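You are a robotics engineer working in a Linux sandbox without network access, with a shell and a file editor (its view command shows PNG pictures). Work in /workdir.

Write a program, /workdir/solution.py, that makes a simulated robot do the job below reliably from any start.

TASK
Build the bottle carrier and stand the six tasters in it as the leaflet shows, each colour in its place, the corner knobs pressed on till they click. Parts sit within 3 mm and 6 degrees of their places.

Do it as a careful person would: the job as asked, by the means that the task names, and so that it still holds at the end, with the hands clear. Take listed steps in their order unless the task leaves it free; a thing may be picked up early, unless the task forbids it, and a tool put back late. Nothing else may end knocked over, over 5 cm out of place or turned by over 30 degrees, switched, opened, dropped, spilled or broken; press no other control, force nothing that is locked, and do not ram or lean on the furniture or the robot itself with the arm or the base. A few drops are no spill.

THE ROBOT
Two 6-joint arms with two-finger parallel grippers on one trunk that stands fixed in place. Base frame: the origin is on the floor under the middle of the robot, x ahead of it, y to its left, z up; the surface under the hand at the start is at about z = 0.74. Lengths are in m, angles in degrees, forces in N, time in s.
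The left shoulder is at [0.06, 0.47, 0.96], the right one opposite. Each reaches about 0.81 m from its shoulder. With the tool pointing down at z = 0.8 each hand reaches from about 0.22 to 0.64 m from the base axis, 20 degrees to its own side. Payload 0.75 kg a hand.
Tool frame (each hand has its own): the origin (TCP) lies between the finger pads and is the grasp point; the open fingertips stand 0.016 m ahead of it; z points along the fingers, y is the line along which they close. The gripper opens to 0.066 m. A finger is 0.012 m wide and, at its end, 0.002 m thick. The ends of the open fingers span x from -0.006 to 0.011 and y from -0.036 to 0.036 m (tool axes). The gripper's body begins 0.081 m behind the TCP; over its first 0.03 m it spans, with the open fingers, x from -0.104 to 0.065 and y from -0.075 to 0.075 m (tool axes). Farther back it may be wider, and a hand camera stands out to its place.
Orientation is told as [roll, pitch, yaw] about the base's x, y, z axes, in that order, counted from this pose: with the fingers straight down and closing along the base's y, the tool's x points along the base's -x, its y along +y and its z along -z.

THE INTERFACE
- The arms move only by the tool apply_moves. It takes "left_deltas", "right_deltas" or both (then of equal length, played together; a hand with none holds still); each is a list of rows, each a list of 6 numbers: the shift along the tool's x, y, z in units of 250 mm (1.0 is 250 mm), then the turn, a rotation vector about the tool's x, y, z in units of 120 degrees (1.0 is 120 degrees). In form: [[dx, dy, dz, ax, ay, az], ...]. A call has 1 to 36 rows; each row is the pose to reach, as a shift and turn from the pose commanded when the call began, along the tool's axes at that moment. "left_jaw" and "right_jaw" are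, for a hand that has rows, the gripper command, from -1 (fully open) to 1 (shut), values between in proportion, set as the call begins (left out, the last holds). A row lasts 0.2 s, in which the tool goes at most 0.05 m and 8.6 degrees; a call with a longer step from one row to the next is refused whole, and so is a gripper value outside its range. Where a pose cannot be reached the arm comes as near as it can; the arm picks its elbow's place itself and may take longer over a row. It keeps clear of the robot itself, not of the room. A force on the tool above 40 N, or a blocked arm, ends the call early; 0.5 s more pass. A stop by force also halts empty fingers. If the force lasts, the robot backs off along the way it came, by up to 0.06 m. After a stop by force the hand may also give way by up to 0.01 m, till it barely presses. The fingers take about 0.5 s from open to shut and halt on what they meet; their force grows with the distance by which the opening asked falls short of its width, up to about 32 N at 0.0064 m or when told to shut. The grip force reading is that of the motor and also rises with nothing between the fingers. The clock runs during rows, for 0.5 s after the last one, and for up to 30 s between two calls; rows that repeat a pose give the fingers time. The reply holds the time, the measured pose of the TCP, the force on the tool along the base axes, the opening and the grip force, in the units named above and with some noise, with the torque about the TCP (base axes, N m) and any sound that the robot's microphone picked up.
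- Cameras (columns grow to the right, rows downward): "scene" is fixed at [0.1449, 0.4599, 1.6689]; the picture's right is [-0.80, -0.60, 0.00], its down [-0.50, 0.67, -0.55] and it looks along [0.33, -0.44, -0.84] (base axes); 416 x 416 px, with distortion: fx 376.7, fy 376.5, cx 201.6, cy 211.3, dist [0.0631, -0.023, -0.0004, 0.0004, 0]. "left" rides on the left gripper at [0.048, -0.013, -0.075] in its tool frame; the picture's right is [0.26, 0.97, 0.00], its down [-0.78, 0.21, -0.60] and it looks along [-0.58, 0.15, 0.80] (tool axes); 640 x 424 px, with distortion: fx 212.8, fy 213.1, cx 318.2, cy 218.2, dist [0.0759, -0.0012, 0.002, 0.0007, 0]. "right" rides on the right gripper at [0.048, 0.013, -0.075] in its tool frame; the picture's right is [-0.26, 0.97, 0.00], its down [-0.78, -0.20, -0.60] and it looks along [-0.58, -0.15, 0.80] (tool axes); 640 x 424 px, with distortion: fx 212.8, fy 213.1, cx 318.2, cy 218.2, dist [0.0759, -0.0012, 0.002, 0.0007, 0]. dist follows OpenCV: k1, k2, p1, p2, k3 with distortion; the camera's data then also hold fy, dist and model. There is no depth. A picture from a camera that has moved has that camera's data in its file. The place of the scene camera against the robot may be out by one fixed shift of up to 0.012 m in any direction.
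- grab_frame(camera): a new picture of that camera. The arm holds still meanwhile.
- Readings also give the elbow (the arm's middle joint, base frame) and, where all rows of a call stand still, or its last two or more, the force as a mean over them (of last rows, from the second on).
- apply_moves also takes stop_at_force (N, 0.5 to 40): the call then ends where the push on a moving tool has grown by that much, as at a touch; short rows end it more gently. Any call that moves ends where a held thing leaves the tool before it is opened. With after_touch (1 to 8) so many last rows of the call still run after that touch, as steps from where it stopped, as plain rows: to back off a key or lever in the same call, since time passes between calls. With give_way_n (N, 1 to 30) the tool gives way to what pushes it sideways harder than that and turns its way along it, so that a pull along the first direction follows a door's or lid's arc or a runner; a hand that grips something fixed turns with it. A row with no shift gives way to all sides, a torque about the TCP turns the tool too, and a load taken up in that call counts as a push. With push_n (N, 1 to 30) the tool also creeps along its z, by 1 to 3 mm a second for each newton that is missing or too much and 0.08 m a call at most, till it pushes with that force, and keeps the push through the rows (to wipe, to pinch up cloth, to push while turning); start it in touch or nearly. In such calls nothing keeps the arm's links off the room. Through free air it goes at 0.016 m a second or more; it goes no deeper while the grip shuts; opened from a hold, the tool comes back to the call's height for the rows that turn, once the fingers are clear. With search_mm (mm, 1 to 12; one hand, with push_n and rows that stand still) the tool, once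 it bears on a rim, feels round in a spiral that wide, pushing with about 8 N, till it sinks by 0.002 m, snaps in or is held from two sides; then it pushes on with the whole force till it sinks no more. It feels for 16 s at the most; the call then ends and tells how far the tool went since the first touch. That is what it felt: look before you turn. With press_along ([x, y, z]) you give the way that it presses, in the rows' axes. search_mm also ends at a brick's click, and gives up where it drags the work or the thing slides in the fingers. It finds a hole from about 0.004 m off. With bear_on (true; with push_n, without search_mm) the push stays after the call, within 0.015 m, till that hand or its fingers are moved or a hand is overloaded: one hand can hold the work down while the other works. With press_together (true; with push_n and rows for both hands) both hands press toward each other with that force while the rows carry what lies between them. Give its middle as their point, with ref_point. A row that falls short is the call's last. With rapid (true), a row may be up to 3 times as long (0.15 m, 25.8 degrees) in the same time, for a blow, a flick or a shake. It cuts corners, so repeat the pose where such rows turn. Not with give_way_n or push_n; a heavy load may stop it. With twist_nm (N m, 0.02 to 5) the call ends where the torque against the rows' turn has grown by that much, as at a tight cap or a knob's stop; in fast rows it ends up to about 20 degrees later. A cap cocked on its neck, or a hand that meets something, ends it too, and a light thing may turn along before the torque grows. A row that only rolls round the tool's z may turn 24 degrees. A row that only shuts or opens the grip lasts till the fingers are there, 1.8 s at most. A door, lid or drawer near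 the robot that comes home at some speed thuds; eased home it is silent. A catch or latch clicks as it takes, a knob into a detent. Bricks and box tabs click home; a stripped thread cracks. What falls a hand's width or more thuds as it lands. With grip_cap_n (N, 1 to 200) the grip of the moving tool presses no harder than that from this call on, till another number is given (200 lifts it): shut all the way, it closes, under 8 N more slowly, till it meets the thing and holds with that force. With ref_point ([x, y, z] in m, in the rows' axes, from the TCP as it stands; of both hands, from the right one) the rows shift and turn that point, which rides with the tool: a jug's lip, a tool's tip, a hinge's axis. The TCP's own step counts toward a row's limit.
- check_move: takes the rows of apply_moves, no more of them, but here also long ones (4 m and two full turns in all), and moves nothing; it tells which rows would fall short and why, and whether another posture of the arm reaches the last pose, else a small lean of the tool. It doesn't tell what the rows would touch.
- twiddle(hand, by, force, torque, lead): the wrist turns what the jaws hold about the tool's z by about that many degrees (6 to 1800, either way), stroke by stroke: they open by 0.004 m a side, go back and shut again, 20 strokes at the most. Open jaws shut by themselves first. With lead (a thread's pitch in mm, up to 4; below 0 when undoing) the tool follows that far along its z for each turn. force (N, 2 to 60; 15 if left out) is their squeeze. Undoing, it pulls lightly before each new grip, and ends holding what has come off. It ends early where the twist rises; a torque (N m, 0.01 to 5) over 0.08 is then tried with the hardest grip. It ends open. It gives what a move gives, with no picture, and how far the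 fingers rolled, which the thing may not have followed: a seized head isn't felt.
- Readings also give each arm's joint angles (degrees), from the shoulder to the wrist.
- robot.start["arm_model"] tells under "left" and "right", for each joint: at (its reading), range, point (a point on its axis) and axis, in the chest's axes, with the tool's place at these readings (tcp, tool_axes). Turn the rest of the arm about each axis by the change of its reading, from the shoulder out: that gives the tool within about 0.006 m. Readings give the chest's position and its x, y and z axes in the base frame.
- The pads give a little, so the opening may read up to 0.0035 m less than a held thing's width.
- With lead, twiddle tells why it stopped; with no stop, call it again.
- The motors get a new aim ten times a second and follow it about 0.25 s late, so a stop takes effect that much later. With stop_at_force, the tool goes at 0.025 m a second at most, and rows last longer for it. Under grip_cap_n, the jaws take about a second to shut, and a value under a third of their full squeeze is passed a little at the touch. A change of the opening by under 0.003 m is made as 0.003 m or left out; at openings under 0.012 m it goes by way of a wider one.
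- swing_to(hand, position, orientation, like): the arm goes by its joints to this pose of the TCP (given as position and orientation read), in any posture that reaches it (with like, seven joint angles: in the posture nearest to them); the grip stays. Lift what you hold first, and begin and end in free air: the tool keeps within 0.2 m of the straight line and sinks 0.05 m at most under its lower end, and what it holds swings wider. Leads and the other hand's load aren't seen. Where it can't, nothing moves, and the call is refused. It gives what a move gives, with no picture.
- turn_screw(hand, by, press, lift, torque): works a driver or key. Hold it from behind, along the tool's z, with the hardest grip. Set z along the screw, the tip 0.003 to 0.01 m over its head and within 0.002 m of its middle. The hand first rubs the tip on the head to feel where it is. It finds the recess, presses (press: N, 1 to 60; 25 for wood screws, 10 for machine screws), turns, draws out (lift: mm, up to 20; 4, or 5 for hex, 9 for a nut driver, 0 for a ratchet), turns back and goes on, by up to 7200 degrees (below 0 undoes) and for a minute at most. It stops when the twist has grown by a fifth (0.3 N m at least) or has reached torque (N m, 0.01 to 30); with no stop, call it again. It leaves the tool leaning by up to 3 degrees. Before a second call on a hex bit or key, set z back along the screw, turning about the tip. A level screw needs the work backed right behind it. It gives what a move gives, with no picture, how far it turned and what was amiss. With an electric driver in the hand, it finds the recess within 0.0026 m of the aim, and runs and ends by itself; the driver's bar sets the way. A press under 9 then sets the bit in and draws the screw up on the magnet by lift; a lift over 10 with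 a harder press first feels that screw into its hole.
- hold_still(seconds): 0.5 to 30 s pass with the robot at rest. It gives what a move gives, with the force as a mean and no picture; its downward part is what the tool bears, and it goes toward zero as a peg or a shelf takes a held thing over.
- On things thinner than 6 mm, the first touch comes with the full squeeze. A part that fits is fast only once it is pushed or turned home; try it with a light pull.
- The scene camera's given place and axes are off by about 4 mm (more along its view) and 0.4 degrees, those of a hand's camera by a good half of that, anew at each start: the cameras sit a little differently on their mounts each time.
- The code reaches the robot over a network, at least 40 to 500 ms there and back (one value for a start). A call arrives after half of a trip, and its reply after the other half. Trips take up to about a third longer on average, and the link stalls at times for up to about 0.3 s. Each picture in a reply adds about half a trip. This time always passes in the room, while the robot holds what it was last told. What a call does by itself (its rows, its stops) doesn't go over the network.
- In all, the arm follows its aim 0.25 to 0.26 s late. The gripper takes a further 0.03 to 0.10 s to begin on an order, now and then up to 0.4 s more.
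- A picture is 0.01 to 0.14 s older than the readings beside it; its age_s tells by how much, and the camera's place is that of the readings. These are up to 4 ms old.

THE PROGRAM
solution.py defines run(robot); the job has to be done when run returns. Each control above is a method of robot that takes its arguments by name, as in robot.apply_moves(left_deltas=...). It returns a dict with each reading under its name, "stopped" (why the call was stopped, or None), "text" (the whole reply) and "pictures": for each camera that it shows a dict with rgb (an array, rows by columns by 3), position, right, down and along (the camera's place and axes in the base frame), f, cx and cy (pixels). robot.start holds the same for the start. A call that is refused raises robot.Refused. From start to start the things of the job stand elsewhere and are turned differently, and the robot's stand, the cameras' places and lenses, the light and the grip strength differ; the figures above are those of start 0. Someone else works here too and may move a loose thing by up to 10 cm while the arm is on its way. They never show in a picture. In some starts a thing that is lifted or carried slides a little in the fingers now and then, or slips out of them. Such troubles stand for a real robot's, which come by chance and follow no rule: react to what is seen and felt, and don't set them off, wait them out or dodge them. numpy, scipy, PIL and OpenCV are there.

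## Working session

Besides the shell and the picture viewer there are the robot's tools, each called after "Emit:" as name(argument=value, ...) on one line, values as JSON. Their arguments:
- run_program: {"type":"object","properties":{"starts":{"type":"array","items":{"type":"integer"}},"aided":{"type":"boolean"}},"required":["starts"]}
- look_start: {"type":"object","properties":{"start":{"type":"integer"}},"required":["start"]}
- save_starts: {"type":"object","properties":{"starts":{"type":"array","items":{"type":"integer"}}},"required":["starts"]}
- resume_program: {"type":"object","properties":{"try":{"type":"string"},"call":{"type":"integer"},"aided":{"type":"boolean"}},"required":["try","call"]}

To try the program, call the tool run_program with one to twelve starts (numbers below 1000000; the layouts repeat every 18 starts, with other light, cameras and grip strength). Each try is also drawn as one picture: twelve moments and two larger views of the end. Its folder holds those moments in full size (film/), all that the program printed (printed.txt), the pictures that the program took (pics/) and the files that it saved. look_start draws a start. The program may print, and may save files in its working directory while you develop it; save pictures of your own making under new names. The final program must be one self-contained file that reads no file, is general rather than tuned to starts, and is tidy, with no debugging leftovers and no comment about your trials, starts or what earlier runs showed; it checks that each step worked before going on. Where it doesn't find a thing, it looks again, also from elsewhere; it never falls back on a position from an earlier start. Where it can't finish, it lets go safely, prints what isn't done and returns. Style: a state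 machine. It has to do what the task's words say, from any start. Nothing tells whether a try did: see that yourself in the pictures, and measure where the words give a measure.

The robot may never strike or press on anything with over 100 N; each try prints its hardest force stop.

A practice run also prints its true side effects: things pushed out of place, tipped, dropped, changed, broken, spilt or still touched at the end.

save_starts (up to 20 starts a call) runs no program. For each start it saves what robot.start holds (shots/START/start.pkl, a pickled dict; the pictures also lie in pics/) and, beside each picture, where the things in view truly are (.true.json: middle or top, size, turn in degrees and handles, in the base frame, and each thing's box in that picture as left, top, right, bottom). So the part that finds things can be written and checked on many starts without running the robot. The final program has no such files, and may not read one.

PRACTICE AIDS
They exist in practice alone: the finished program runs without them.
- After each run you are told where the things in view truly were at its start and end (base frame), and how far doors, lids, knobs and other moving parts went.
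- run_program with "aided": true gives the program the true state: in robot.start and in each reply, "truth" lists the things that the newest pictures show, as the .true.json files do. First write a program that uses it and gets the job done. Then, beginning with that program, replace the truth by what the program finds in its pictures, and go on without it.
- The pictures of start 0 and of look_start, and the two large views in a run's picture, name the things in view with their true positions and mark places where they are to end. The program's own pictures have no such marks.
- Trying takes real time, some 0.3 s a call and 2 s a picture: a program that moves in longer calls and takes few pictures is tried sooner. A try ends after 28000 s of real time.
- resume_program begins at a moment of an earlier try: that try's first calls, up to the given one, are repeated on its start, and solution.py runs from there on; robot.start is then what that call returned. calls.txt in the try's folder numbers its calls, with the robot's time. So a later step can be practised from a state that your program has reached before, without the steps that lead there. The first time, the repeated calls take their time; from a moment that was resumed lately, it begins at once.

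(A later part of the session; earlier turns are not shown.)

```bash
cd /workdir; cat dev/src/10_geometry.py dev/src/20_shapes.py
```

```text
"""Builds the bottle carrier and stands the six tasters in it.

Everything is found with the hand cameras, by fitting the edges of shape models to the pictures.
The carrier's base serves as the gauge on which each arm learns the errors of its own readings.
Poses are 4 x 4 matrices in the base frame; lengths are in m and angles in rad.
"""
from collections import namedtuple
from copy import copy
from functools import cache, cached_property
from itertools import product

import cv2
import numpy as np
from scipy import ndimage
from scipy.optimize import least_squares
from scipy.spatial.transform import Rotation

MM = 1e-3
DEG = np.pi / 180
TABLE = 0.74
X, Y, Z = 0, 1, 2
UP = np.array([0.0, 0.0, 1.0])
CHANCE = np.random.default_rng(0)


class Trouble(Exception):
    """A step did not work out."""


# ---------------------------------------------------------------- poses

def frame(rotation=np.eye(3), position=(0, 0, 0)):
    rotation, position = np.asarray(rotation, float), np.asarray(position, float)
    pose = np.zeros(np.broadcast_shapes(rotation.shape[:-2], position.shape[:-1]) + (4, 4))
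    pose[..., :3, :3], pose[..., :3, 3], pose[..., 3, 3] = rotation, position, 1
    return pose


def shift(x=0, y=0, z=0):
    return frame(position=np.stack(np.broadcast_arrays(x, y, z), -1))


def turn(axis, angle):
    pose = frame(position=np.zeros(np.shape(angle) + (3,)))
    i, j = (axis + 1) % 3, (axis + 2) % 3
    pose[..., i, i] = pose[..., j, j] = np.cos(angle)
    pose[..., j, i], pose[..., i, j] = np.sin(angle), -np.sin(angle)
    return pose


def inverse(pose):
    back = np.swapaxes(pose[..., :3, :3], -1, -2)
    return frame(back, -(back @ pose[..., :3, 3:])[..., 0])


def carry(pose, points):
    """The points, given in the pose's frame, in the outer frame."""
    return points @ np.swapaxes(pose[..., :3, :3], -1, -2) + pose[..., None, :3, 3]


def motion(vector):
    """The pose for a shift and a rotation vector."""
    vector = np.array(vector, float)
    return frame(Rotation.from_rotvec(vector[..., 3:]).as_matrix(), vector[..., :3])


def gap(start, end):
    """Shift and rotation vector from one pose to another, in the axes of the first."""
    step = inverse(start) @ end
    return np.concatenate([step[..., :3, 3], Rotation.from_matrix(step[..., :3, :3]).as_rotvec()], -1)


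def unit(vector):
    return vector / np.maximum(np.linalg.norm(vector, axis=-1, keepdims=True), 1e-12)


def along(axis, position):
    """A pose at the position whose z is the given axis."""
    axis = unit(np.asarray(axis, float))
    first = unit(np.cross(np.eye(3)[np.abs(axis).argmin()], axis))
    return frame(np.column_stack([first, np.cross(axis, first), axis]), position)


def on_table(x, y, yaw=0):
    return shift(x, y, TABLE) @ turn(Z, yaw)


def heading(pose):
    return np.arctan2(pose[1, 0], pose[0, 0])


def upright(pose):
    return pose[Z, Z] > np.cos(10 * DEG)


def distance(first, second):
    return np.linalg.norm(first[..., :3, 3] - second[..., :3, 3], axis=-1)


def spread(shifts, turns):
    """Six standard deviations from mm and degrees, each given as one number or three."""
    return np.r_[np.broadcast_to(shifts, 3) * MM, np.broadcast_to(turns, 3) * DEG]


DOWN = turn(Y, np.pi)


# ---------------------------------------------------------------- shapes

class Shape:
    def play(self, points):
        """How far these points of its edges may truly be from where the shape has them."""
        return np.zeros(len(points))


class Boxes(Shape):
    """A solid made of boxes, each given as (x0, x1, y0, y1, z0, z1) in mm."""

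    def __init__(self, boxes):
        self.low, self.high = np.sort(np.reshape(boxes, (-1, 3, 2)) * MM).transpose(2, 0, 1)
        self.half = self.high.max(0)
        self.radius = np.linalg.norm(np.maximum(-self.low, self.high), axis=1).max()

    @cached_property
    def edges(self):
        points, tangents = [], []
        for low, high, (a, u, v) in ((l, h, e) for l, h in zip(self.low, self.high)
                                     for e in product(range(3), (0, 1), (0, 1))):
            b, c = (a + 1) % 3, (a + 2) % 3
            count = max(1, round((high[a] - low[a]) / (2.5 * MM)))
            share = np.zeros((count, 3))
            share[:, a], share[:, b], share[:, c] = (np.arange(count) + 0.5) / count, u, v
            line = low + share * (high - low)
            probes = [0.2 * MM * (i * np.eye(3)[b] + j * np.eye(3)[c]) for i in (-1, 1) for j in (-1, 1)]
            line = line[sum(self.clearance(line + probe) < 0 for probe in probes) == 1]
            points.append(line)
            tangents.append(np.tile(np.eye(3)[a], (len(line), 1)))
        return np.vstack(points), np.vstack(tangents)

    @property
    def skin(self):
        return self.edges[0][::3]

    def outline(self, eye):
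        """Points and tangents of the edges that may show from the eye."""
        return self.edges

    def hides(self, points, eye):
        way = eye - points
        way = np.where(np.abs(way) < 1e-9, 1e-9, way)[:, None]
        first = (self.low + 0.05 * MM - points[:, None]) / way
        last = (self.high - 0.05 * MM - points[:, None]) / way
        enter, leave = np.minimum(first, last).max(2), np.maximum(first, last).min(2)
        return ((enter < leave) & (leave > 0) & (enter < 1)).any(1)

    def clearance(self, points):
        nearest = np.inf
        for low, high in zip(self.low, self.high):
            out = np.maximum(low - points, points - high)
            nearest = np.minimum(nearest, np.linalg.norm(np.maximum(out, 0), axis=-1) + np.minimum(out.max(-1), 0))
        return nearest


class Lathe(Shape):
    """A solid turned about z, given as (radius, z, whether that ring shows as a line) in mm, bottom first."""

    def __init__(self, rings):
        radii, heights, lines = np.transpose(rings)
        self.radii, self.heights, self.lines = radii * MM, heights * MM, lines > 0
        self.half = np.array([self.radii.max(), self.radii.max(), self.heights[-1]])
        self.radius = np.hypot(self.radii, self.heights).max()

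    @cached_property
    def plain(self):
        """The same solid, showing its silhouette only."""
        return Lathe(np.transpose([self.radii / MM, self.heights / MM, 0 * self.radii]))

    @cached_property
    def skin(self):
        angle, z = np.meshgrid(np.arange(12) * 30 * DEG, np.linspace(self.heights[0], self.heights[-1], 9))
        r = np.interp(z, self.heights, self.radii)
        return np.stack([r * np.cos(angle), r * np.sin(angle), z], -1).reshape(-1, 3)

    def outline(self, eye):
        """Points and tangents of the silhouette and of the rings that may show from the eye."""
        r, z = self.radii, self.heights
        dr, dz = np.diff(r), np.diff(z)
        bearing, away = np.arctan2(eye[1], eye[0]), np.hypot(eye[0], eye[1]) + 1e-9
        limit = (r[:-1] + dr * (eye[2] - z[:-1]) / dz) / away
        points, tangents = [], []
        for i in np.flatnonzero(np.abs(limit) < 1):
            count = max(1, round(np.hypot(dr[i], dz[i]) / (2 * MM)))
            for angle in bearing + np.arccos(limit[i]) * np.array([-1, 1]):
                out = np.array([np.cos(angle), np.sin(angle), 0])
                step = dr[i] * out + dz[i] * UP
                points.append(r[i] * out + z[i] * UP + np.outer((np.arange(count) + 0.5) / count, step))
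                tangents.append(np.tile(unit(step), (count, 1)))
        limit = np.r_[2 * np.sign(eye[2] - z[0]), limit, 2 * np.sign(z[-1] - eye[2])]
        for i in range(len(r)):
            angle = np.linspace(0, 2 * np.pi, round(np.pi * r[i] / MM), endpoint=False)
            if not self.lines[i]:
                facing = np.cos(angle - bearing)
                angle = angle[(facing > limit[i]) != (facing > limit[i + 1])]
            out = np.column_stack([np.cos(angle), np.sin(angle), 0 * angle])
            points.append(r[i] * out + z[i] * UP)
            tangents.append(np.cross(UP, out))
        return np.vstack(points), np.vstack(tangents)

    def hides(self, points, eye):
        way = unit(eye - points)
        middle = -(points * way).sum(1, keepdims=True)
        steps = np.maximum(middle + np.linspace(-self.radius, self.radius, 48), 0)
        return (self.clearance(points[:, None] + steps[..., None] * way[:, None]) < -0.15 * MM).any(1)

    def clearance(self, points):
        z = points[..., 2]
        side = np.hypot(points[..., 0], points[..., 1]) - np.interp(z, self.heights, self.radii)
        end = np.maximum(self.heights[0] - z, z - self.heights[-1])
        return np.hypot(np.maximum(side, 0), np.maximum(end, 0)) + np.minimum(np.maximum(side, end), 0)


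class Group(Shape):
    """Several shapes that move as one, each given with its pose; the others sit loosely in the first."""

    def __init__(self, members):
        self.members = members
        self.skin = np.vstack([carry(pose, shape.skin) for shape, pose in members])

    def outline(self, eye):
        parts = [(shape.outline(carry(inverse(pose), eye[None])[0]), pose) for shape, pose in self.members]
        return (np.vstack([carry(pose, points) for (points, _), pose in parts]),
                np.vstack([tangents @ pose[:3, :3].T for (_, tangents), pose in parts]))

    def hides(self, points, eye):
        return hidden(points, eye, self.members)

    def play(self, points):
        shape, pose = self.members[0]
        return np.where(shape.clearance(carry(inverse(pose), points)) > 0.15 * MM, 0.8 * MM, 0)


def hidden(points, eye, solids):
    """Which of the points one of the solids, each given with its pose, hides from the eye."""
    covered = np.zeros(len(points), bool)
    for shape, pose in solids:
        local, origin = carry(inverse(pose), points), carry(inverse(pose), eye[None])[0]
        passing = np.linalg.norm(np.cross(unit(local - origin), origin), axis=1) < shape.radius
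        covered[passing] |= shape.hides(local[passing], origin)
    return covered


class Wires(Shape):
    """Straight edges, each given by its two ends."""

    def __init__(self, ends):
        self.edges = (np.vstack([np.linspace(a, b, 24) for a, b in ends]),
                      np.repeat(unit(ends[:, 1] - ends[:, 0]), 24, axis=0))

    def outline(self, eye):
        return self.edges

    def hides(self, points, eye):
        return np.zeros(len(points), bool)


def mirrored(*boxes):
    """The boxes in all four quadrants."""
    return [(i * x0, i * x1, j * y0, j * y1, z0, z1)
            for x0, x1, y0, y1, z0, z1 in boxes for i in (-1, 1) for j in (-1, 1)]


def plank(length, thickness, height):
    return -length / 2, length / 2, -thickness / 2, thickness / 2, -height / 2, height / 2


# The origins of base, tray and rack lie on the table under their middles; the parts have theirs in their middle.
FLOOR, POST_TOP = 13.7 * MM, 74 * MM
BASE = Boxes([(-93, 93, -66.5, 66.5, 0, 13.5)] + mirrored(
    (76.35, 90.7, 49.8, 64.2, 13.5, 74), (70.8, 76.35, 57.9, 64.2, 13.5, 74),
    (84.4, 90.7, 44.2, 49.8, 13.5, 74), (70.8, 77, 44.2, 50.5, 13.5, 74), (68, 76.5, 2.2, 6.6, 13.5, 27)))
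POSTS = shift(*np.array(list(product((-80.7, 80.7), (-54.2, 54.2)))).T * MM)
PEG = Lathe([(4, 0, 1), (4, 10, 1)])
SLAT = Boxes([plank(151, 6, 30)])
END_BOARD = Boxes([plank(98, 6, 60)])
LONG_DIVIDER = Boxes([(-76.5, 76.5, -2, 2, -22, 0), (-76.5, -29, -2, 2, 0, 22), (-23.5, 23.5, -2, 2, 0, 22),
                      (29, 76.5, -2, 2, 0, 22)])
SHORT_DIVIDER = Boxes([(-50, 50, -2, 2, 0, 22), (-50, -2.7, -2, 2, -22, 0), (2.7, 50, -2, 2, -22, 0)])
KNOB = Lathe([(13.8, -8, 1), (13.8, 4, 0), (10.4, 8, 1)])
BOTTLE = Lathe([(20, -48, 1), (22, -45, 0), (22, -22, 1), (22, 11, 1), (21, 17, 0), (18, 25, 0), (12.5, 33.4, 0),
                (13.3, 33.5, 1), (13.3, 48, 1)])
TRAY = Boxes([(-124.5, 124.5, -119.5, 119.5, 0, 10)])
RACK = Boxes([(-95, 95, -164, 164, 0, 10)])
SHAPES = {"slat": SLAT, "long divider": LONG_DIVIDER, "short divider": SHORT_DIVIDER, "end board": END_BOARD,
          "knob": KNOB, "red bottle": BOTTLE, "yellow bottle": BOTTLE, "green bottle": BOTTLE,
          "base": BASE, "tray": TRAY, "rack": RACK}
BOARDS = SLAT, END_BOARD, LONG_DIVIDER, SHORT_DIVIDER
RACKED = [(name, shift(y=36 * MM * (place - 4), z=RACK.half[Z] + SHAPES[name].half[Z])) for place, name in enumerate(
    4 * ["slat"] + ["long divider"] + 2 * ["short divider"] + 2 * ["end board"])]

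# Finger corners as (x, y beyond half the opening, z) in the tool frame; each group is convex.
FINGER = [np.array(corners) * MM for corners in (
    [(x, y, 15.5) for x in (0.8, 8.7) for y in (0.2, 2.3)]
    + [(x, y, z) for x, z in ((-26, -50), (-26, -55), (20, -42)) for y in (6, 25)],
    [(x, y, z) for x, z in ((20, -40), (26, -43), (28, -48), (27, -54), (22, -60), (-20, -55)) for y in (6, 25.5)],
    [(x, y, z) for x, z in ((22, -58), (28, -73), (28, -80), (-20, -80), (-20, -55)) for y in (7, 25)])]
FINGER_EDGES = np.array([[(9.28, 3.36, 14), (15.91, 16.6, -18)], [(-2.14, 0.21, 13.5), (-23.07, 6, -45)]]) * MM
# The bulk of a hand that holds a board, as another camera sees it.
HAND_BULK = Boxes([(-8, 12, -12, 12, -2, 17), (-21, 19, -22, 22, -22, -2), (-32, 32, -32, 32, -67, -22),
                   (-43, 64, -82, 82, -115, -67), (-125, -43, -29, 29, -175, -80)])
# The middle of the pads, where a thing is held.
PAD = shift(4.3 * MM, 0, 9 * MM)


def shell(back, front, half_width, heights):
    """Points on the underside and the walls of a block, too close together for a bottle's cap to pass between."""
    xs, ys = (np.linspace(a, b, int((b - a) / 21) + 2) for a, b in ((back, front), (-half_width, half_width)))
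    return [(x, y, z) for x, y, z in product(xs, ys, heights)
            if z == heights[0] or x in (back, front) or abs(y) == half_width]


@cache
def hand_points(opening):
    """Points all over the hand, in the tool frame."""
    sections = ((15.5, 0.8, 8.7, 2.3), (8, -3, 9.5, 5), (0, -6, 10, 8), (-10, -13, 14, 13), (-20, -19, 17, 18),
                (-32, -23, 21, 23), (-44, -27, 27, 28), (-58, -31, 31, 28))
    fingers = [(x, side * (opening / 2 / MM + y), z) for z, back, front, thick in sections for side in (-1, 1)
               for x in np.linspace(back, front, 3) for y in (thick / 4, thick)]
    rail, camera = shell(-43, 39, 82, (-67, -92, -115)), shell(44, 64, 38, (-68, -92, -115))
    motor, wrist = shell(-125, -63, 29, (-90, -118, -146, -175)), shell(-30, 30, 30, (-145, -175, -205, -235))
    return np.array(fingers + rail + camera + motor + wrist) * MM
```

```bash
cd /workdir; cat dev/src/60_finding.py; cat dev/hook.py dev/x_all.py dev/mk.py dev/build.sh
```

```text
# ---------------------------------------------------------------- finding things

FLAT = spread((20, 20, 1), (0.3, 0.3, 5))
ROUND = spread(10, (25, 25, 0.01))


def peaks(merit, size, count):
    """Indices of the highest local maxima."""
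    tops = np.argwhere(merit >= ndimage.maximum_filter(merit, size))
    return tops[np.argsort(-merit[tuple(tops.T)])[:count]]


def slab_guesses(shots, slab, colours, count=3, others=()):
    """Poses at which a patch of the slab's size and colours lies on the table, apart from the other things."""
    step, half = 5 * MM, slab.high[0]
    grid = table_grid(step, half[2])[:, :, 0]
    inner = np.minimum(sum(share(shots, colour, grid) for colour in colours), 1)
    for shape, pose in others:
        inner[shape.clearance(carry(inverse(pose), grid)) < 0.02] = 0
    table = share(shots, "table", grid)
    x, y = np.meshgrid(span(0.22, step), span(0.22, step), indexing="ij")
    yaws, merit = np.arange(0, np.pi, 5 * DEG), []
    for yaw in yaws:
        out = np.maximum(np.abs(x * np.cos(yaw) + y * np.sin(yaw)) - half[0],
                         np.abs(y * np.cos(yaw) - x * np.sin(yaw)) - half[1])
        inside, around = (cv2.filter2D(image, -1, mask / mask.sum(), borderType=cv2.BORDER_CONSTANT)
                          for image, mask in ((inner, out < 0), (table, (out > 0) & (out < 0.025))))
        merit.append(inside * np.sqrt(np.maximum(around, 0)))
    return [on_table(*grid[i, j, :2], yaws[k]) for k, i, j in peaks(np.array(merit), (9, 11, 11), count)]


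def fit_base_loosely(shot, guesses=()):
    """The base in one picture of a camera whose pose may be off by some degrees.

    The best fits so far are jolted and fitted anew, to get them off edges that are only nearly right.
    """
    doubt, eye, mask = spread(20, 5), shot.pose[:3, 3], shot.only("base")
    guesses = [*guesses, *(guess @ turn(Z, angle) for guess in slab_guesses([shot], BASE, ("base",))
                           for angle in span(25 * DEG, 25 * DEG))]
    fits = [fit(BASE, fit(BASE, guess, [mask], doubt, (16, 10, 6)).pose, [shot], doubt, (8, 5, 3, 2))
            for guess in guesses]
    for count in range(90):
        fits.sort(key=merit_of, reverse=True)
        if fits[0].score > 0.82 and fits[0].count > 200 and count > 8:
            break
        pose, jolt = fits[min(CHANCE.geometric(0.5), len(fits)) - 1].pose, CHANCE.normal(size=7) * CHANCE.uniform(0.3, 1.5)
        pose = shift(*0.05 * jolt[6] * (pose[:3, 3] - eye)) @ pose @ motion(jolt[:6] * spread(3, 2.5))
        fits.append(fit(BASE, pose, [shot], doubt, (10, 6, 4, 2, 2)))
    return best_of(fits)


def find_base(shots):
    """Where the base stands, roughly; None unless one picture shows it clearly or two agree on it."""
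    for guess in slab_guesses(shots, BASE, ("base",)):
        headings = []
        for shot in clearest(shots, BASE, guess, 3)[::-1]:
            found = fit_base_loosely(shot)
            if found.score > 0.7 and found.count > 150 and distance(found.pose, guess) < 0.09 and upright(found.pose):
                if found.score > 0.82 or any(abs(np.sin(heading(found.pose) - other)) < 0.1 for other in headings):
                    return on_table(*guess[:2, 3], heading(found.pose))
                headings.append(heading(found.pose))
    return None


def find_rack(shots, rack):
    """The rack, given as one shape with the boards in it."""
    fits = []
    for guess, half_turns in product(slab_guesses(shots, RACK, ("wood", "base", "dark"), 2), (0, 1)):
        guess = guess @ turn(Z, half_turns * np.pi)
        views = clearest(shots, rack, guess, 4)
        axes = {X: span(16 * MM, 4 * MM), Y: span(24 * MM, 2 * MM), 5: span(4.5 * DEG, 1.5 * DEG)}
        fits.append(fit(rack, search(rack, guess, views, axes)[0], views, FLAT))
    return best_of(fits)


def find_tray(shots, others):
    guesses = [guess @ turn(Z, angle) for guess in slab_guesses(shots, TRAY, ("wood", "vivid"), 3, others)
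               for angle in (0, np.pi / 2)]
    return best_of(fit(TRAY, guess, clearest(shots, TRAY, guess, 8), FLAT, (14, 10, 7, 5, 3, 2)) for guess in guesses)


def table_outline(shots):
    """The corners of the table top, as far as the arms can work on it."""
    grid = table_grid(4 * MM, 0)[:, :, 0]
    grey = ndimage.binary_opening(share(shots, "table", grid, unless="vivid") > 0.5, np.ones((3, 3)))
    labels, _ = ndimage.label(grey)
    large = np.bincount(labels.ravel())[labels] > 150
    return cv2.convexHull(grid[grey & large][:, :2].astype(np.float32))[:, 0].astype(float)


def inside(outline, points):
    """How far within the convex outline the points lie."""
    inward = unit(np.roll(outline, -1, 0) - outline)[:, ::-1] * [-1, 1]
    return (points[..., :2] @ inward.T - (outline * inward).sum(1)).min(-1)


def rings(*sizes):
    """Points on circles about z, each given as (radius, z) in mm."""
    return np.array([(r * np.cos(a), r * np.sin(a), z) for r, z in sizes for a in np.arange(6) * 60 * DEG]) * MM


def axes_at(*slopes, step):
    """Directions all round, at these angles from straight up; all in degrees."""
    return [(turn(Z, yaw * DEG) @ turn(Y, slope * DEG))[:3, 2]
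            for slope in slopes for yaw in range(0, 360 if slope % 180 else 1, step)]


def fit_bottle(guess, shots, others=()):
    """A bottle near the guess; a lying one is tried both ways round."""
    views = clearest(shots, BOTTLE, guess, 7)
    masks = [shot.only("vivid") for shot in views]
    rough = [fit(BOTTLE.plain, guess @ turn(X, flip), masks, ROUND, (10, 6, 4), others).pose
             for flip in ((0,) if upright(guess) else (0, np.pi))]
    return best_of(fit(BOTTLE, pose @ shift(z=slip), views, ROUND, (4, 3, 2), others)
                   for pose, slip in product(rough, span(4 * MM, 4 * MM)))


def colour_of(pose, shots):
    """The name of the bottle at this pose, by its colour; None if little of it is vivid at all."""
    points = carry(pose, rings((12, -10), (12, 5), (6, 40)))
    colour = max(("red", "yellow", "green"), key=lambda colour: share(shots, colour, points).mean())
    return f"{colour} bottle" if share(shots, "vivid", points).mean() > 0.5 else None


def find_bottles(shots, others, count):
    """Fits of the likeliest bottles that are not among the other things."""
    step = 6 * MM
    grid = table_grid(step, np.arange(0, 0.125, step), 0.3)
    evidence = share(shots, "vivid", grid) ** 2
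    core = rings((15, -30), (15, -15), (15, 0), (15, 14), (7, 28), (7, 42))
    shell = rings((30, -25), (30, 5), (22, 42), (8, -55), (8, 57))
    found, taken, others = [], list(others), list(others)
    for _ in range(count + 3):
        if len(found) == count:
            break
        for shape, pose in taken:
            evidence[shape.clearance(carry(inverse(pose), grid)) < step] = 0
        smooth = ndimage.uniform_filter(evidence, 3)
        middles, trials = grid[smooth >= 0.75 * smooth.max()], []
        for axis in axes_at(0, 68, 90, 102, step=15):
            within, around = (ndimage.map_coordinates(
                evidence, ((middles[:, None] + carry(along(axis, 0 * UP), points) - grid[0, 0, 0]) / step).T,
                order=1).mean(0) for points in (core, shell))
            merit = within - 0.6 * around
            trials.append((merit.max(), along(axis, middles[merit.argmax()])))
        guess = max(trials, key=lambda trial: trial[0])[1]
        bottle = fit_bottle(guess, shots, others)
        taken = [(BOTTLE, guess), (BOTTLE, bottle.pose)]
        if bottle.score > 0.45 and colour_of(bottle.pose, shots):
            found.append(bottle)
            others.append((BOTTLE, bottle.pose))
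    return found


def open_views(shots, shape, pose, others, count):
    """The clearest of the pictures in which none of the other things hides the shape's middle."""
    views = [shot for shot in shots if not hidden(pose[None, :3, 3], shot.pose[:3, 3], others)[0]]
    return clearest(views or shots, shape, pose, count)


def hover(shape, pose, others):
    """How far the shape is from touching the table or one of the other things."""
    points = carry(pose, shape.skin)
    return min([points[:, 2].min() - TABLE]
               + [other.clearance(carry(inverse(place), points)).min() for other, place in others])


def fit_knob(middle, shots, others):
    """A knob near this point, however it lies."""
    near = [(shape, pose) for shape, pose in others if shape.clearance(carry(inverse(pose), middle[None])) < 0.04]
    views = open_views(shots, KNOB, frame(position=middle), [other for other in others if other[0] is not TRAY], 6)
    masks = [shot.only("dark") for shot in views]
    middle = fit(KNOB.plain, frame(position=middle), masks, spread(10, 0.01), (10, 6)).pose[:3, 3]

    def merit(found):
        return found.score + 0.04 * found.pose[2, 2] - 40 * abs(hover(KNOB, found.pose, near))

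    rough = [fit(KNOB.plain, along(axis, middle), masks, spread(10, (4, 4, 0.01)), (6, 4))
             for axis in axes_at(0, 35, 90, step=30)]
    rough = sorted((fit(KNOB, found.pose, views, ROUND, (4, 3)) for found in rough), key=merit)
    return max((fit(KNOB, found.pose @ turn(X, flip), views, ROUND, (3, 2, 2), near)
                for found in rough[-3:] for flip in (0, np.pi)), key=merit)


def find_knobs(shots, others, outline, count):
    """Fits of the likeliest knobs that are not among the other things."""
    grid = table_grid(3 * MM, np.arange(8, 24, 5) * MM, 0.3)
    dark = share(shots, "dark", grid, unless="vivid")
    merit = ndimage.uniform_filter(dark, (7, 7, 1)) - 0.8 * ndimage.uniform_filter(dark, (17, 17, 1))
    merit[inside(outline, grid) < 0] = 0
    found = []
    for middle in grid[tuple(peaks(merit, 7, count + 8).T)]:
        known = others + [(KNOB, knob.pose) for knob in found]
        if len(found) < count and all(shape.clearance(carry(inverse(pose), middle[None]))[0] > 3 * MM
                                      for shape, pose in known if shape is not TRAY):
            knob = fit_knob(middle, shots, others)
            if knob.score > 0.5:
                found.append(knob)
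    return found


def refit(shape, pose, shots, doubt, others=(), enough=0.7):
    """A thing that should be near the pose; it is sought a little farther where it doesn't show clearly there."""
    found = fit(shape, pose, shots, doubt, (5, 3, 2, 2), others)
    if found.score < enough:
        axes = {X: span(10 * MM, MM), Y: span(10 * MM, MM), 5: span(min(1.5 * doubt[5], 6 * DEG), DEG)}
        found = best_of([found] + [fit(shape, guess, shots, doubt, others=others)
                                   for guess in search(shape, pose, shots, axes, others)])
    return found


def find_moved(shape, pose, shots, others):
    """A thing that has been pushed along the table from the pose."""
    axes = {X: span(0.12, 4 * MM), Y: span(0.12, 4 * MM)}
    guesses = [search(shape, pose @ turn(Z, yaw), shots, axes, best=1)[0] for yaw in span(42 * DEG, 3 * DEG)]
    return best_of(fit(shape, guess, shots, FLAT, (6, 4, 2, 2), others) for guess in guesses)


def find_seated(shape, seat, shots, others):
    """A part in its place; it counts as sitting higher only where that fits better."""
    doubt = spread((0.6, 0.6, 4), (0.7, 3, 0.5)) if shape in BOARDS else spread((2, 2, 4), (2, 2, 0.01))
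    axes = {Z: np.arange(3, 62) * MM, 4: span(15 * DEG * (shape in BOARDS), DEG)}
    seated, *higher = (fit(shape, pose, shots, doubt, (3, 2, 2), others)
                       for pose in (seat, *search(shape, seat, shots, axes, others, 4)))
    return best_of(higher) if best_of(higher).score > seated.score + 0.04 else seated


def between_pads(pose):
    """The nearest pose, in the tool frame, in which a thing's middle plane is that of the fingers."""
    return shift(pose[X, 3], 0, pose[Z, 3]) @ turn(Y, np.arctan2(-pose[X, Z], -pose[Z, Z])) @ DOWN


def fit_held(shape, in_hand, shots, others, margin):
    """The held thing, in the tool frame of the first picture's arm.

    It counts as having slid or pivoted where that fits better by the margin.
    """
    tool = shots[0].tool
    pads, held = tool @ PAD, Group([(shape, inverse(PAD) @ between_pads(in_hand))])
    doubt = spread((3, 0.15, 5), (0.3, 6, 0.15)) if shape in BOARDS else spread((3, 0.4, 5), (2, 6, 0.01))
    if len(shots) > 1:
        still = fit(held, pads, shots, np.minimum(doubt, spread(1, 1)), (3, 2, 2), others)
        axes = {X: span(8 * MM, 2 * MM), Z: span(16 * MM, MM), 4: span(24 * DEG, DEG)}
        rough = search(held, pads, shots[1:], axes, others, 4)
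    else:
        still = fit(held, pads, shots, np.minimum(doubt, spread(0.1, 0.05)), (2,), others)
        rough = sorted((fit(held, shift(z=-slide) @ pads @ turn(Y, pivot), shots, doubt, (4,), others, pads)
                        for slide, pivot in product((0, 5 * MM, 10 * MM), span(15 * DEG, 3 * DEG))), key=merit_of)
        rough = [found.pose for found in rough[-6:]]
    found = best_of(fit(held, pose, shots, doubt, (3, 2, 2), others, pads) for pose in rough)
    if found.score < still.score + margin:
        if len(shots) == 1:
            return still._replace(pose=in_hand)
        found = still
    return found._replace(pose=inverse(tool) @ found.pose @ held.members[0][1])

import resource, pickle, time, traceback, base64, zlib, io, sys
np.set_printoptions(precision=2, suppress=True, linewidth=200)
LOG = {'shots': [], 'marks': [], 'fits': []}
U = np.array([1e3]*3+[57.296]*3)
NAMED = {k: v for k, v in globals().items() if isinstance(v, (Boxes, Lathe))}
_picture = Arm.picture
def picture(self):
    s = _picture(self); s.number = len(LOG['shots'])
    LOG['shots'].append((self.side, s.joints, s.opening, self.errors.copy(), self.reply['t']))
    return s
Arm.picture = picture
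class Counted:
    def __init__(s, robot, n): s.robot, s.n, s.start, s.Refused = robot, n, robot.start, robot.Refused
    def __getattr__(s, name):
        f = getattr(s.robot, name)
        def g(**k):
            s.n += 1; r = f(**k)
            if name == 'grab_frame': LOG.setdefault('truth', []).append(r.get('truth'))
            return r
        return g
class P(pickle.Pickler):
    def persistent_id(s, o):
        if isinstance(o, Counted): return 'robot'
        if isinstance(o, Shot): return 'none'
        if isinstance(o, dict) and 'pictures' in o: return 'reply'
        if isinstance(o, type) and globals().get(o.__name__) is o: return 'class ' + o.__name__
        for k, v in NAMED.items():
            if v is o: return k
def pack(o):
    b = io.BytesIO(); P(b).dump(o); return b.getvalue()
def unpack(data, robot=None):
    class Q(pickle.Unpickler):
        def persistent_load(s, k):
            return robot if k == 'robot' else None if k == 'none' else (robot.start if robot else {}) if k == 'reply' else globals()[k[6:]] if k.startswith('class ') else NAMED[k]
    return Q(io.BytesIO(data)).load()
def dump(job=None):
    if job is not None:
        LOG['errors'] = {a.side: a.errors for a in job.arms}; LOG['spots'] = job.calibration.spots
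    pickle.dump(LOG, open('log.pkl', 'wb'))
def say(*a): LOG.setdefault('said', []).append(' '.join(map(str, a)))
def traced(name, keep):
    f = globals()[name]
    def g(*a, **k):
        r = f(*a, **k); keep(r, *a, **k); return r
    globals()[name] = g
CHECKPOINT = None
def drive(robot, until=lambda job, state: False, on_trouble=None):
    if CHECKPOINT:
        data = zlib.decompress(base64.b64decode(CHECKPOINT)); R = Counted(robot, 0)
        job, name, R.n = unpack(data, R); state = getattr(job, name)
        for k, v in dict(watcher=None, pending=None, unclicked=0, vain_surveys=0).items(): job.__dict__.setdefault(k, v)
    else:
        R = Counted(robot, 0); job = Job(R); state = job.start
    try:
        while state and not until(job, state.__name__):
            LOG['marks'].append((R.n, state.__name__, len(LOG['shots']), pack((job, state.__name__, R.n))))
            say(f'[{R.n} {state.__name__} {job.thing.name + " " + job.arm.side[0] if job.leg else ""} pic{len(LOG["shots"])}]'); LOG.setdefault('cpu', []).append((state.__name__, time.process_time(), resource.getrusage(0).ru_maxrss // 1024, time.time()))
            def traced_state(state=state):
                try: return state()
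                except Trouble as e: say('TROUBLE', state.__name__, e); raise
                except Exception: say('ERROR', traceback.format_exc()[-700:]); raise
            traced_state.__name__ = state.__name__
            was = state.__name__; state = job.step(traced_state)
            if was == 'finish': break
        if state: LOG['marks'].append((R.n, state.__name__, len(LOG['shots']), pack((job, state.__name__, R.n))))
    except Exception:
        say(traceback.format_exc()); print(traceback.format_exc()[-500:])
    dump(job); open('said.txt', 'w').write('\n'.join(LOG.get('said', [])) + '\n')
    return job
def watch(name):
    f = getattr(Job, name)
    def g(job, *a):
        b0, h0, t0 = job.scene.base.pose, job.in_hand, (job.thing.pose if job.leg else None)
        try: r = f(job, *a)
        except Trouble as e: raise
        d = gap(b0, job.scene.base.pose) if name == 'find_carrier' else gap(h0, job.in_hand) if name == 'find_in_hand' else gap(t0, job.thing.pose)
        say(' ', name, f'pic{len(LOG["shots"])-1} {r.score:.2f} {r.count}', (d * U).round(1)); return r
    setattr(Job, name, g)
for n in ('find_again',): watch(n)
def keep(name):
    f = getattr(Job, name)
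    def g(job, *a):
        r = f(job, *a); LOG[name] = float(r.score); return r
    setattr(Job, name, g)
keep('find_carrier'); keep('find_in_hand')
_fit_carrier = Job.fit_carrier
def fit_carrier(job, *a, **k):
    r = _fit_carrier(job, *a, **k); LOG['side'] = (r.score, gap(job.scene.base.pose, r.pose)); return r
Job.fit_carrier = fit_carrier
traced('find_seated', lambda r, shape, seat, *a: say('  seated', f'{r.score:.2f}', (gap(seat, r.pose) * U).round(1)))
traced('find_moved', lambda r, shape, seat, *a: say('  moved', f'{r.score:.2f}', (gap(seat, r.pose) * U).round(1)))
_observe = Job.observe
def observe(job, *m):
    b0, h0, k = job.scene.base.pose, job.in_hand, len(LOG['shots'])
    r = _observe(job, *m); a = job.leg.arm
    e = gap(job.scene.base.pose @ job.goal @ shift(z=-job.thing.shape.half[Z]), a.tool() @ job.foot) * U
    job.side_score = LOG['side']; LOG.setdefault('obs', {})[k] = pack(job)
    say(f'  pic{k} n{a.robot.n}', e.round(1), f"W{LOG['side'][0]:.2f}" if job.watcher else '', f"B{LOG['find_carrier']:.2f}", (gap(b0, job.scene.base.pose) * U)[[0, 1, 5]].round(1), f"H{LOG['find_in_hand']:.2f}", (gap(h0, job.in_hand) * U)[[0, 2, 4]].round(1) if r else '', 'F', a.reply[a.side + '_wrist_force'][2], true_of(job) if LOG['truth'][-1] else '')
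    return r
Job.observe = observe

def true_of(job):
    T = LOG['truth'][-1]; T = T['things'] if isinstance(T, dict) else T
    p = (job.leg.arm.tool() @ job.in_hand if job.in_hand is not None else job.thing.pose)[:3, 3]
    t = min(T, key=lambda t: np.linalg.norm(p - t['centre']))
    return f"T dz{(t['centre'][2]-p[2])*1e3:.0f} t{t['tilt']}" if np.linalg.norm(p - t['centre']) < .02 else ''
def save_said(job): dump(job); open('said.txt', 'w').write('\n'.join(LOG.get('said', [])) + '\n')

_listen = Arm.listen
def listen(a, r):
    for l in r.get('text', '').splitlines():
        if l.startswith('heard'): say('  SOUND', l)
    return _listen(a, r)
Arm.listen = listen
_press = Arm.press
def press(a, q, f, p):
    _press(a, q, f, p); say('  press', -f[2], a.reply[a.side + '_wrist_force'], ((a.tool() @ p - a.tool(q) @ p)[:3, 3] * 1e3).round(1))
Arm.press = press
def run(robot):
    drive(robot, lambda job, state: job.troubles > 5)
# usage: mk.py file [run start call] : builds solution.py = program + hook (+ checkpoint of that run at that call) + file
import sys,pickle,glob,os,zlib,base64
open('/workdir/dev/_state.py','w').write('\n')
if len(sys.argv)>2:
    d=[d for d in glob.glob('/workdir/runs/*') if int(d.split('/')[-1][:3])==int(sys.argv[2]) and d.endswith('start'+sys.argv[3])][0]
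    m=[m for m in pickle.load(open(d+'/log.pkl','rb'))['marks'] if m[0]==int(sys.argv[4]) and (len(sys.argv)<6 or m[1]==sys.argv[5])][-1]; print(d,m[:3])
    open('/workdir/dev/_state.py','w').write('\nCHECKPOINT=%r\n'%base64.b64encode(zlib.compress(m[3])))
os.system('/workdir/dev/build.sh dev/hook.py dev/_state.py '+sys.argv[1]+'; cd /workdir; cat dev/hook.py >> dev/lib.py; python -m py_compile solution.py')
#!/bin/sh
# usage: build.sh [extra files appended]; always refreshes dev/lib.py (the plain program)
cd /workdir; cat dev/src/*.py > dev/lib.py; cat dev/lib.py "$@" > solution.py
```

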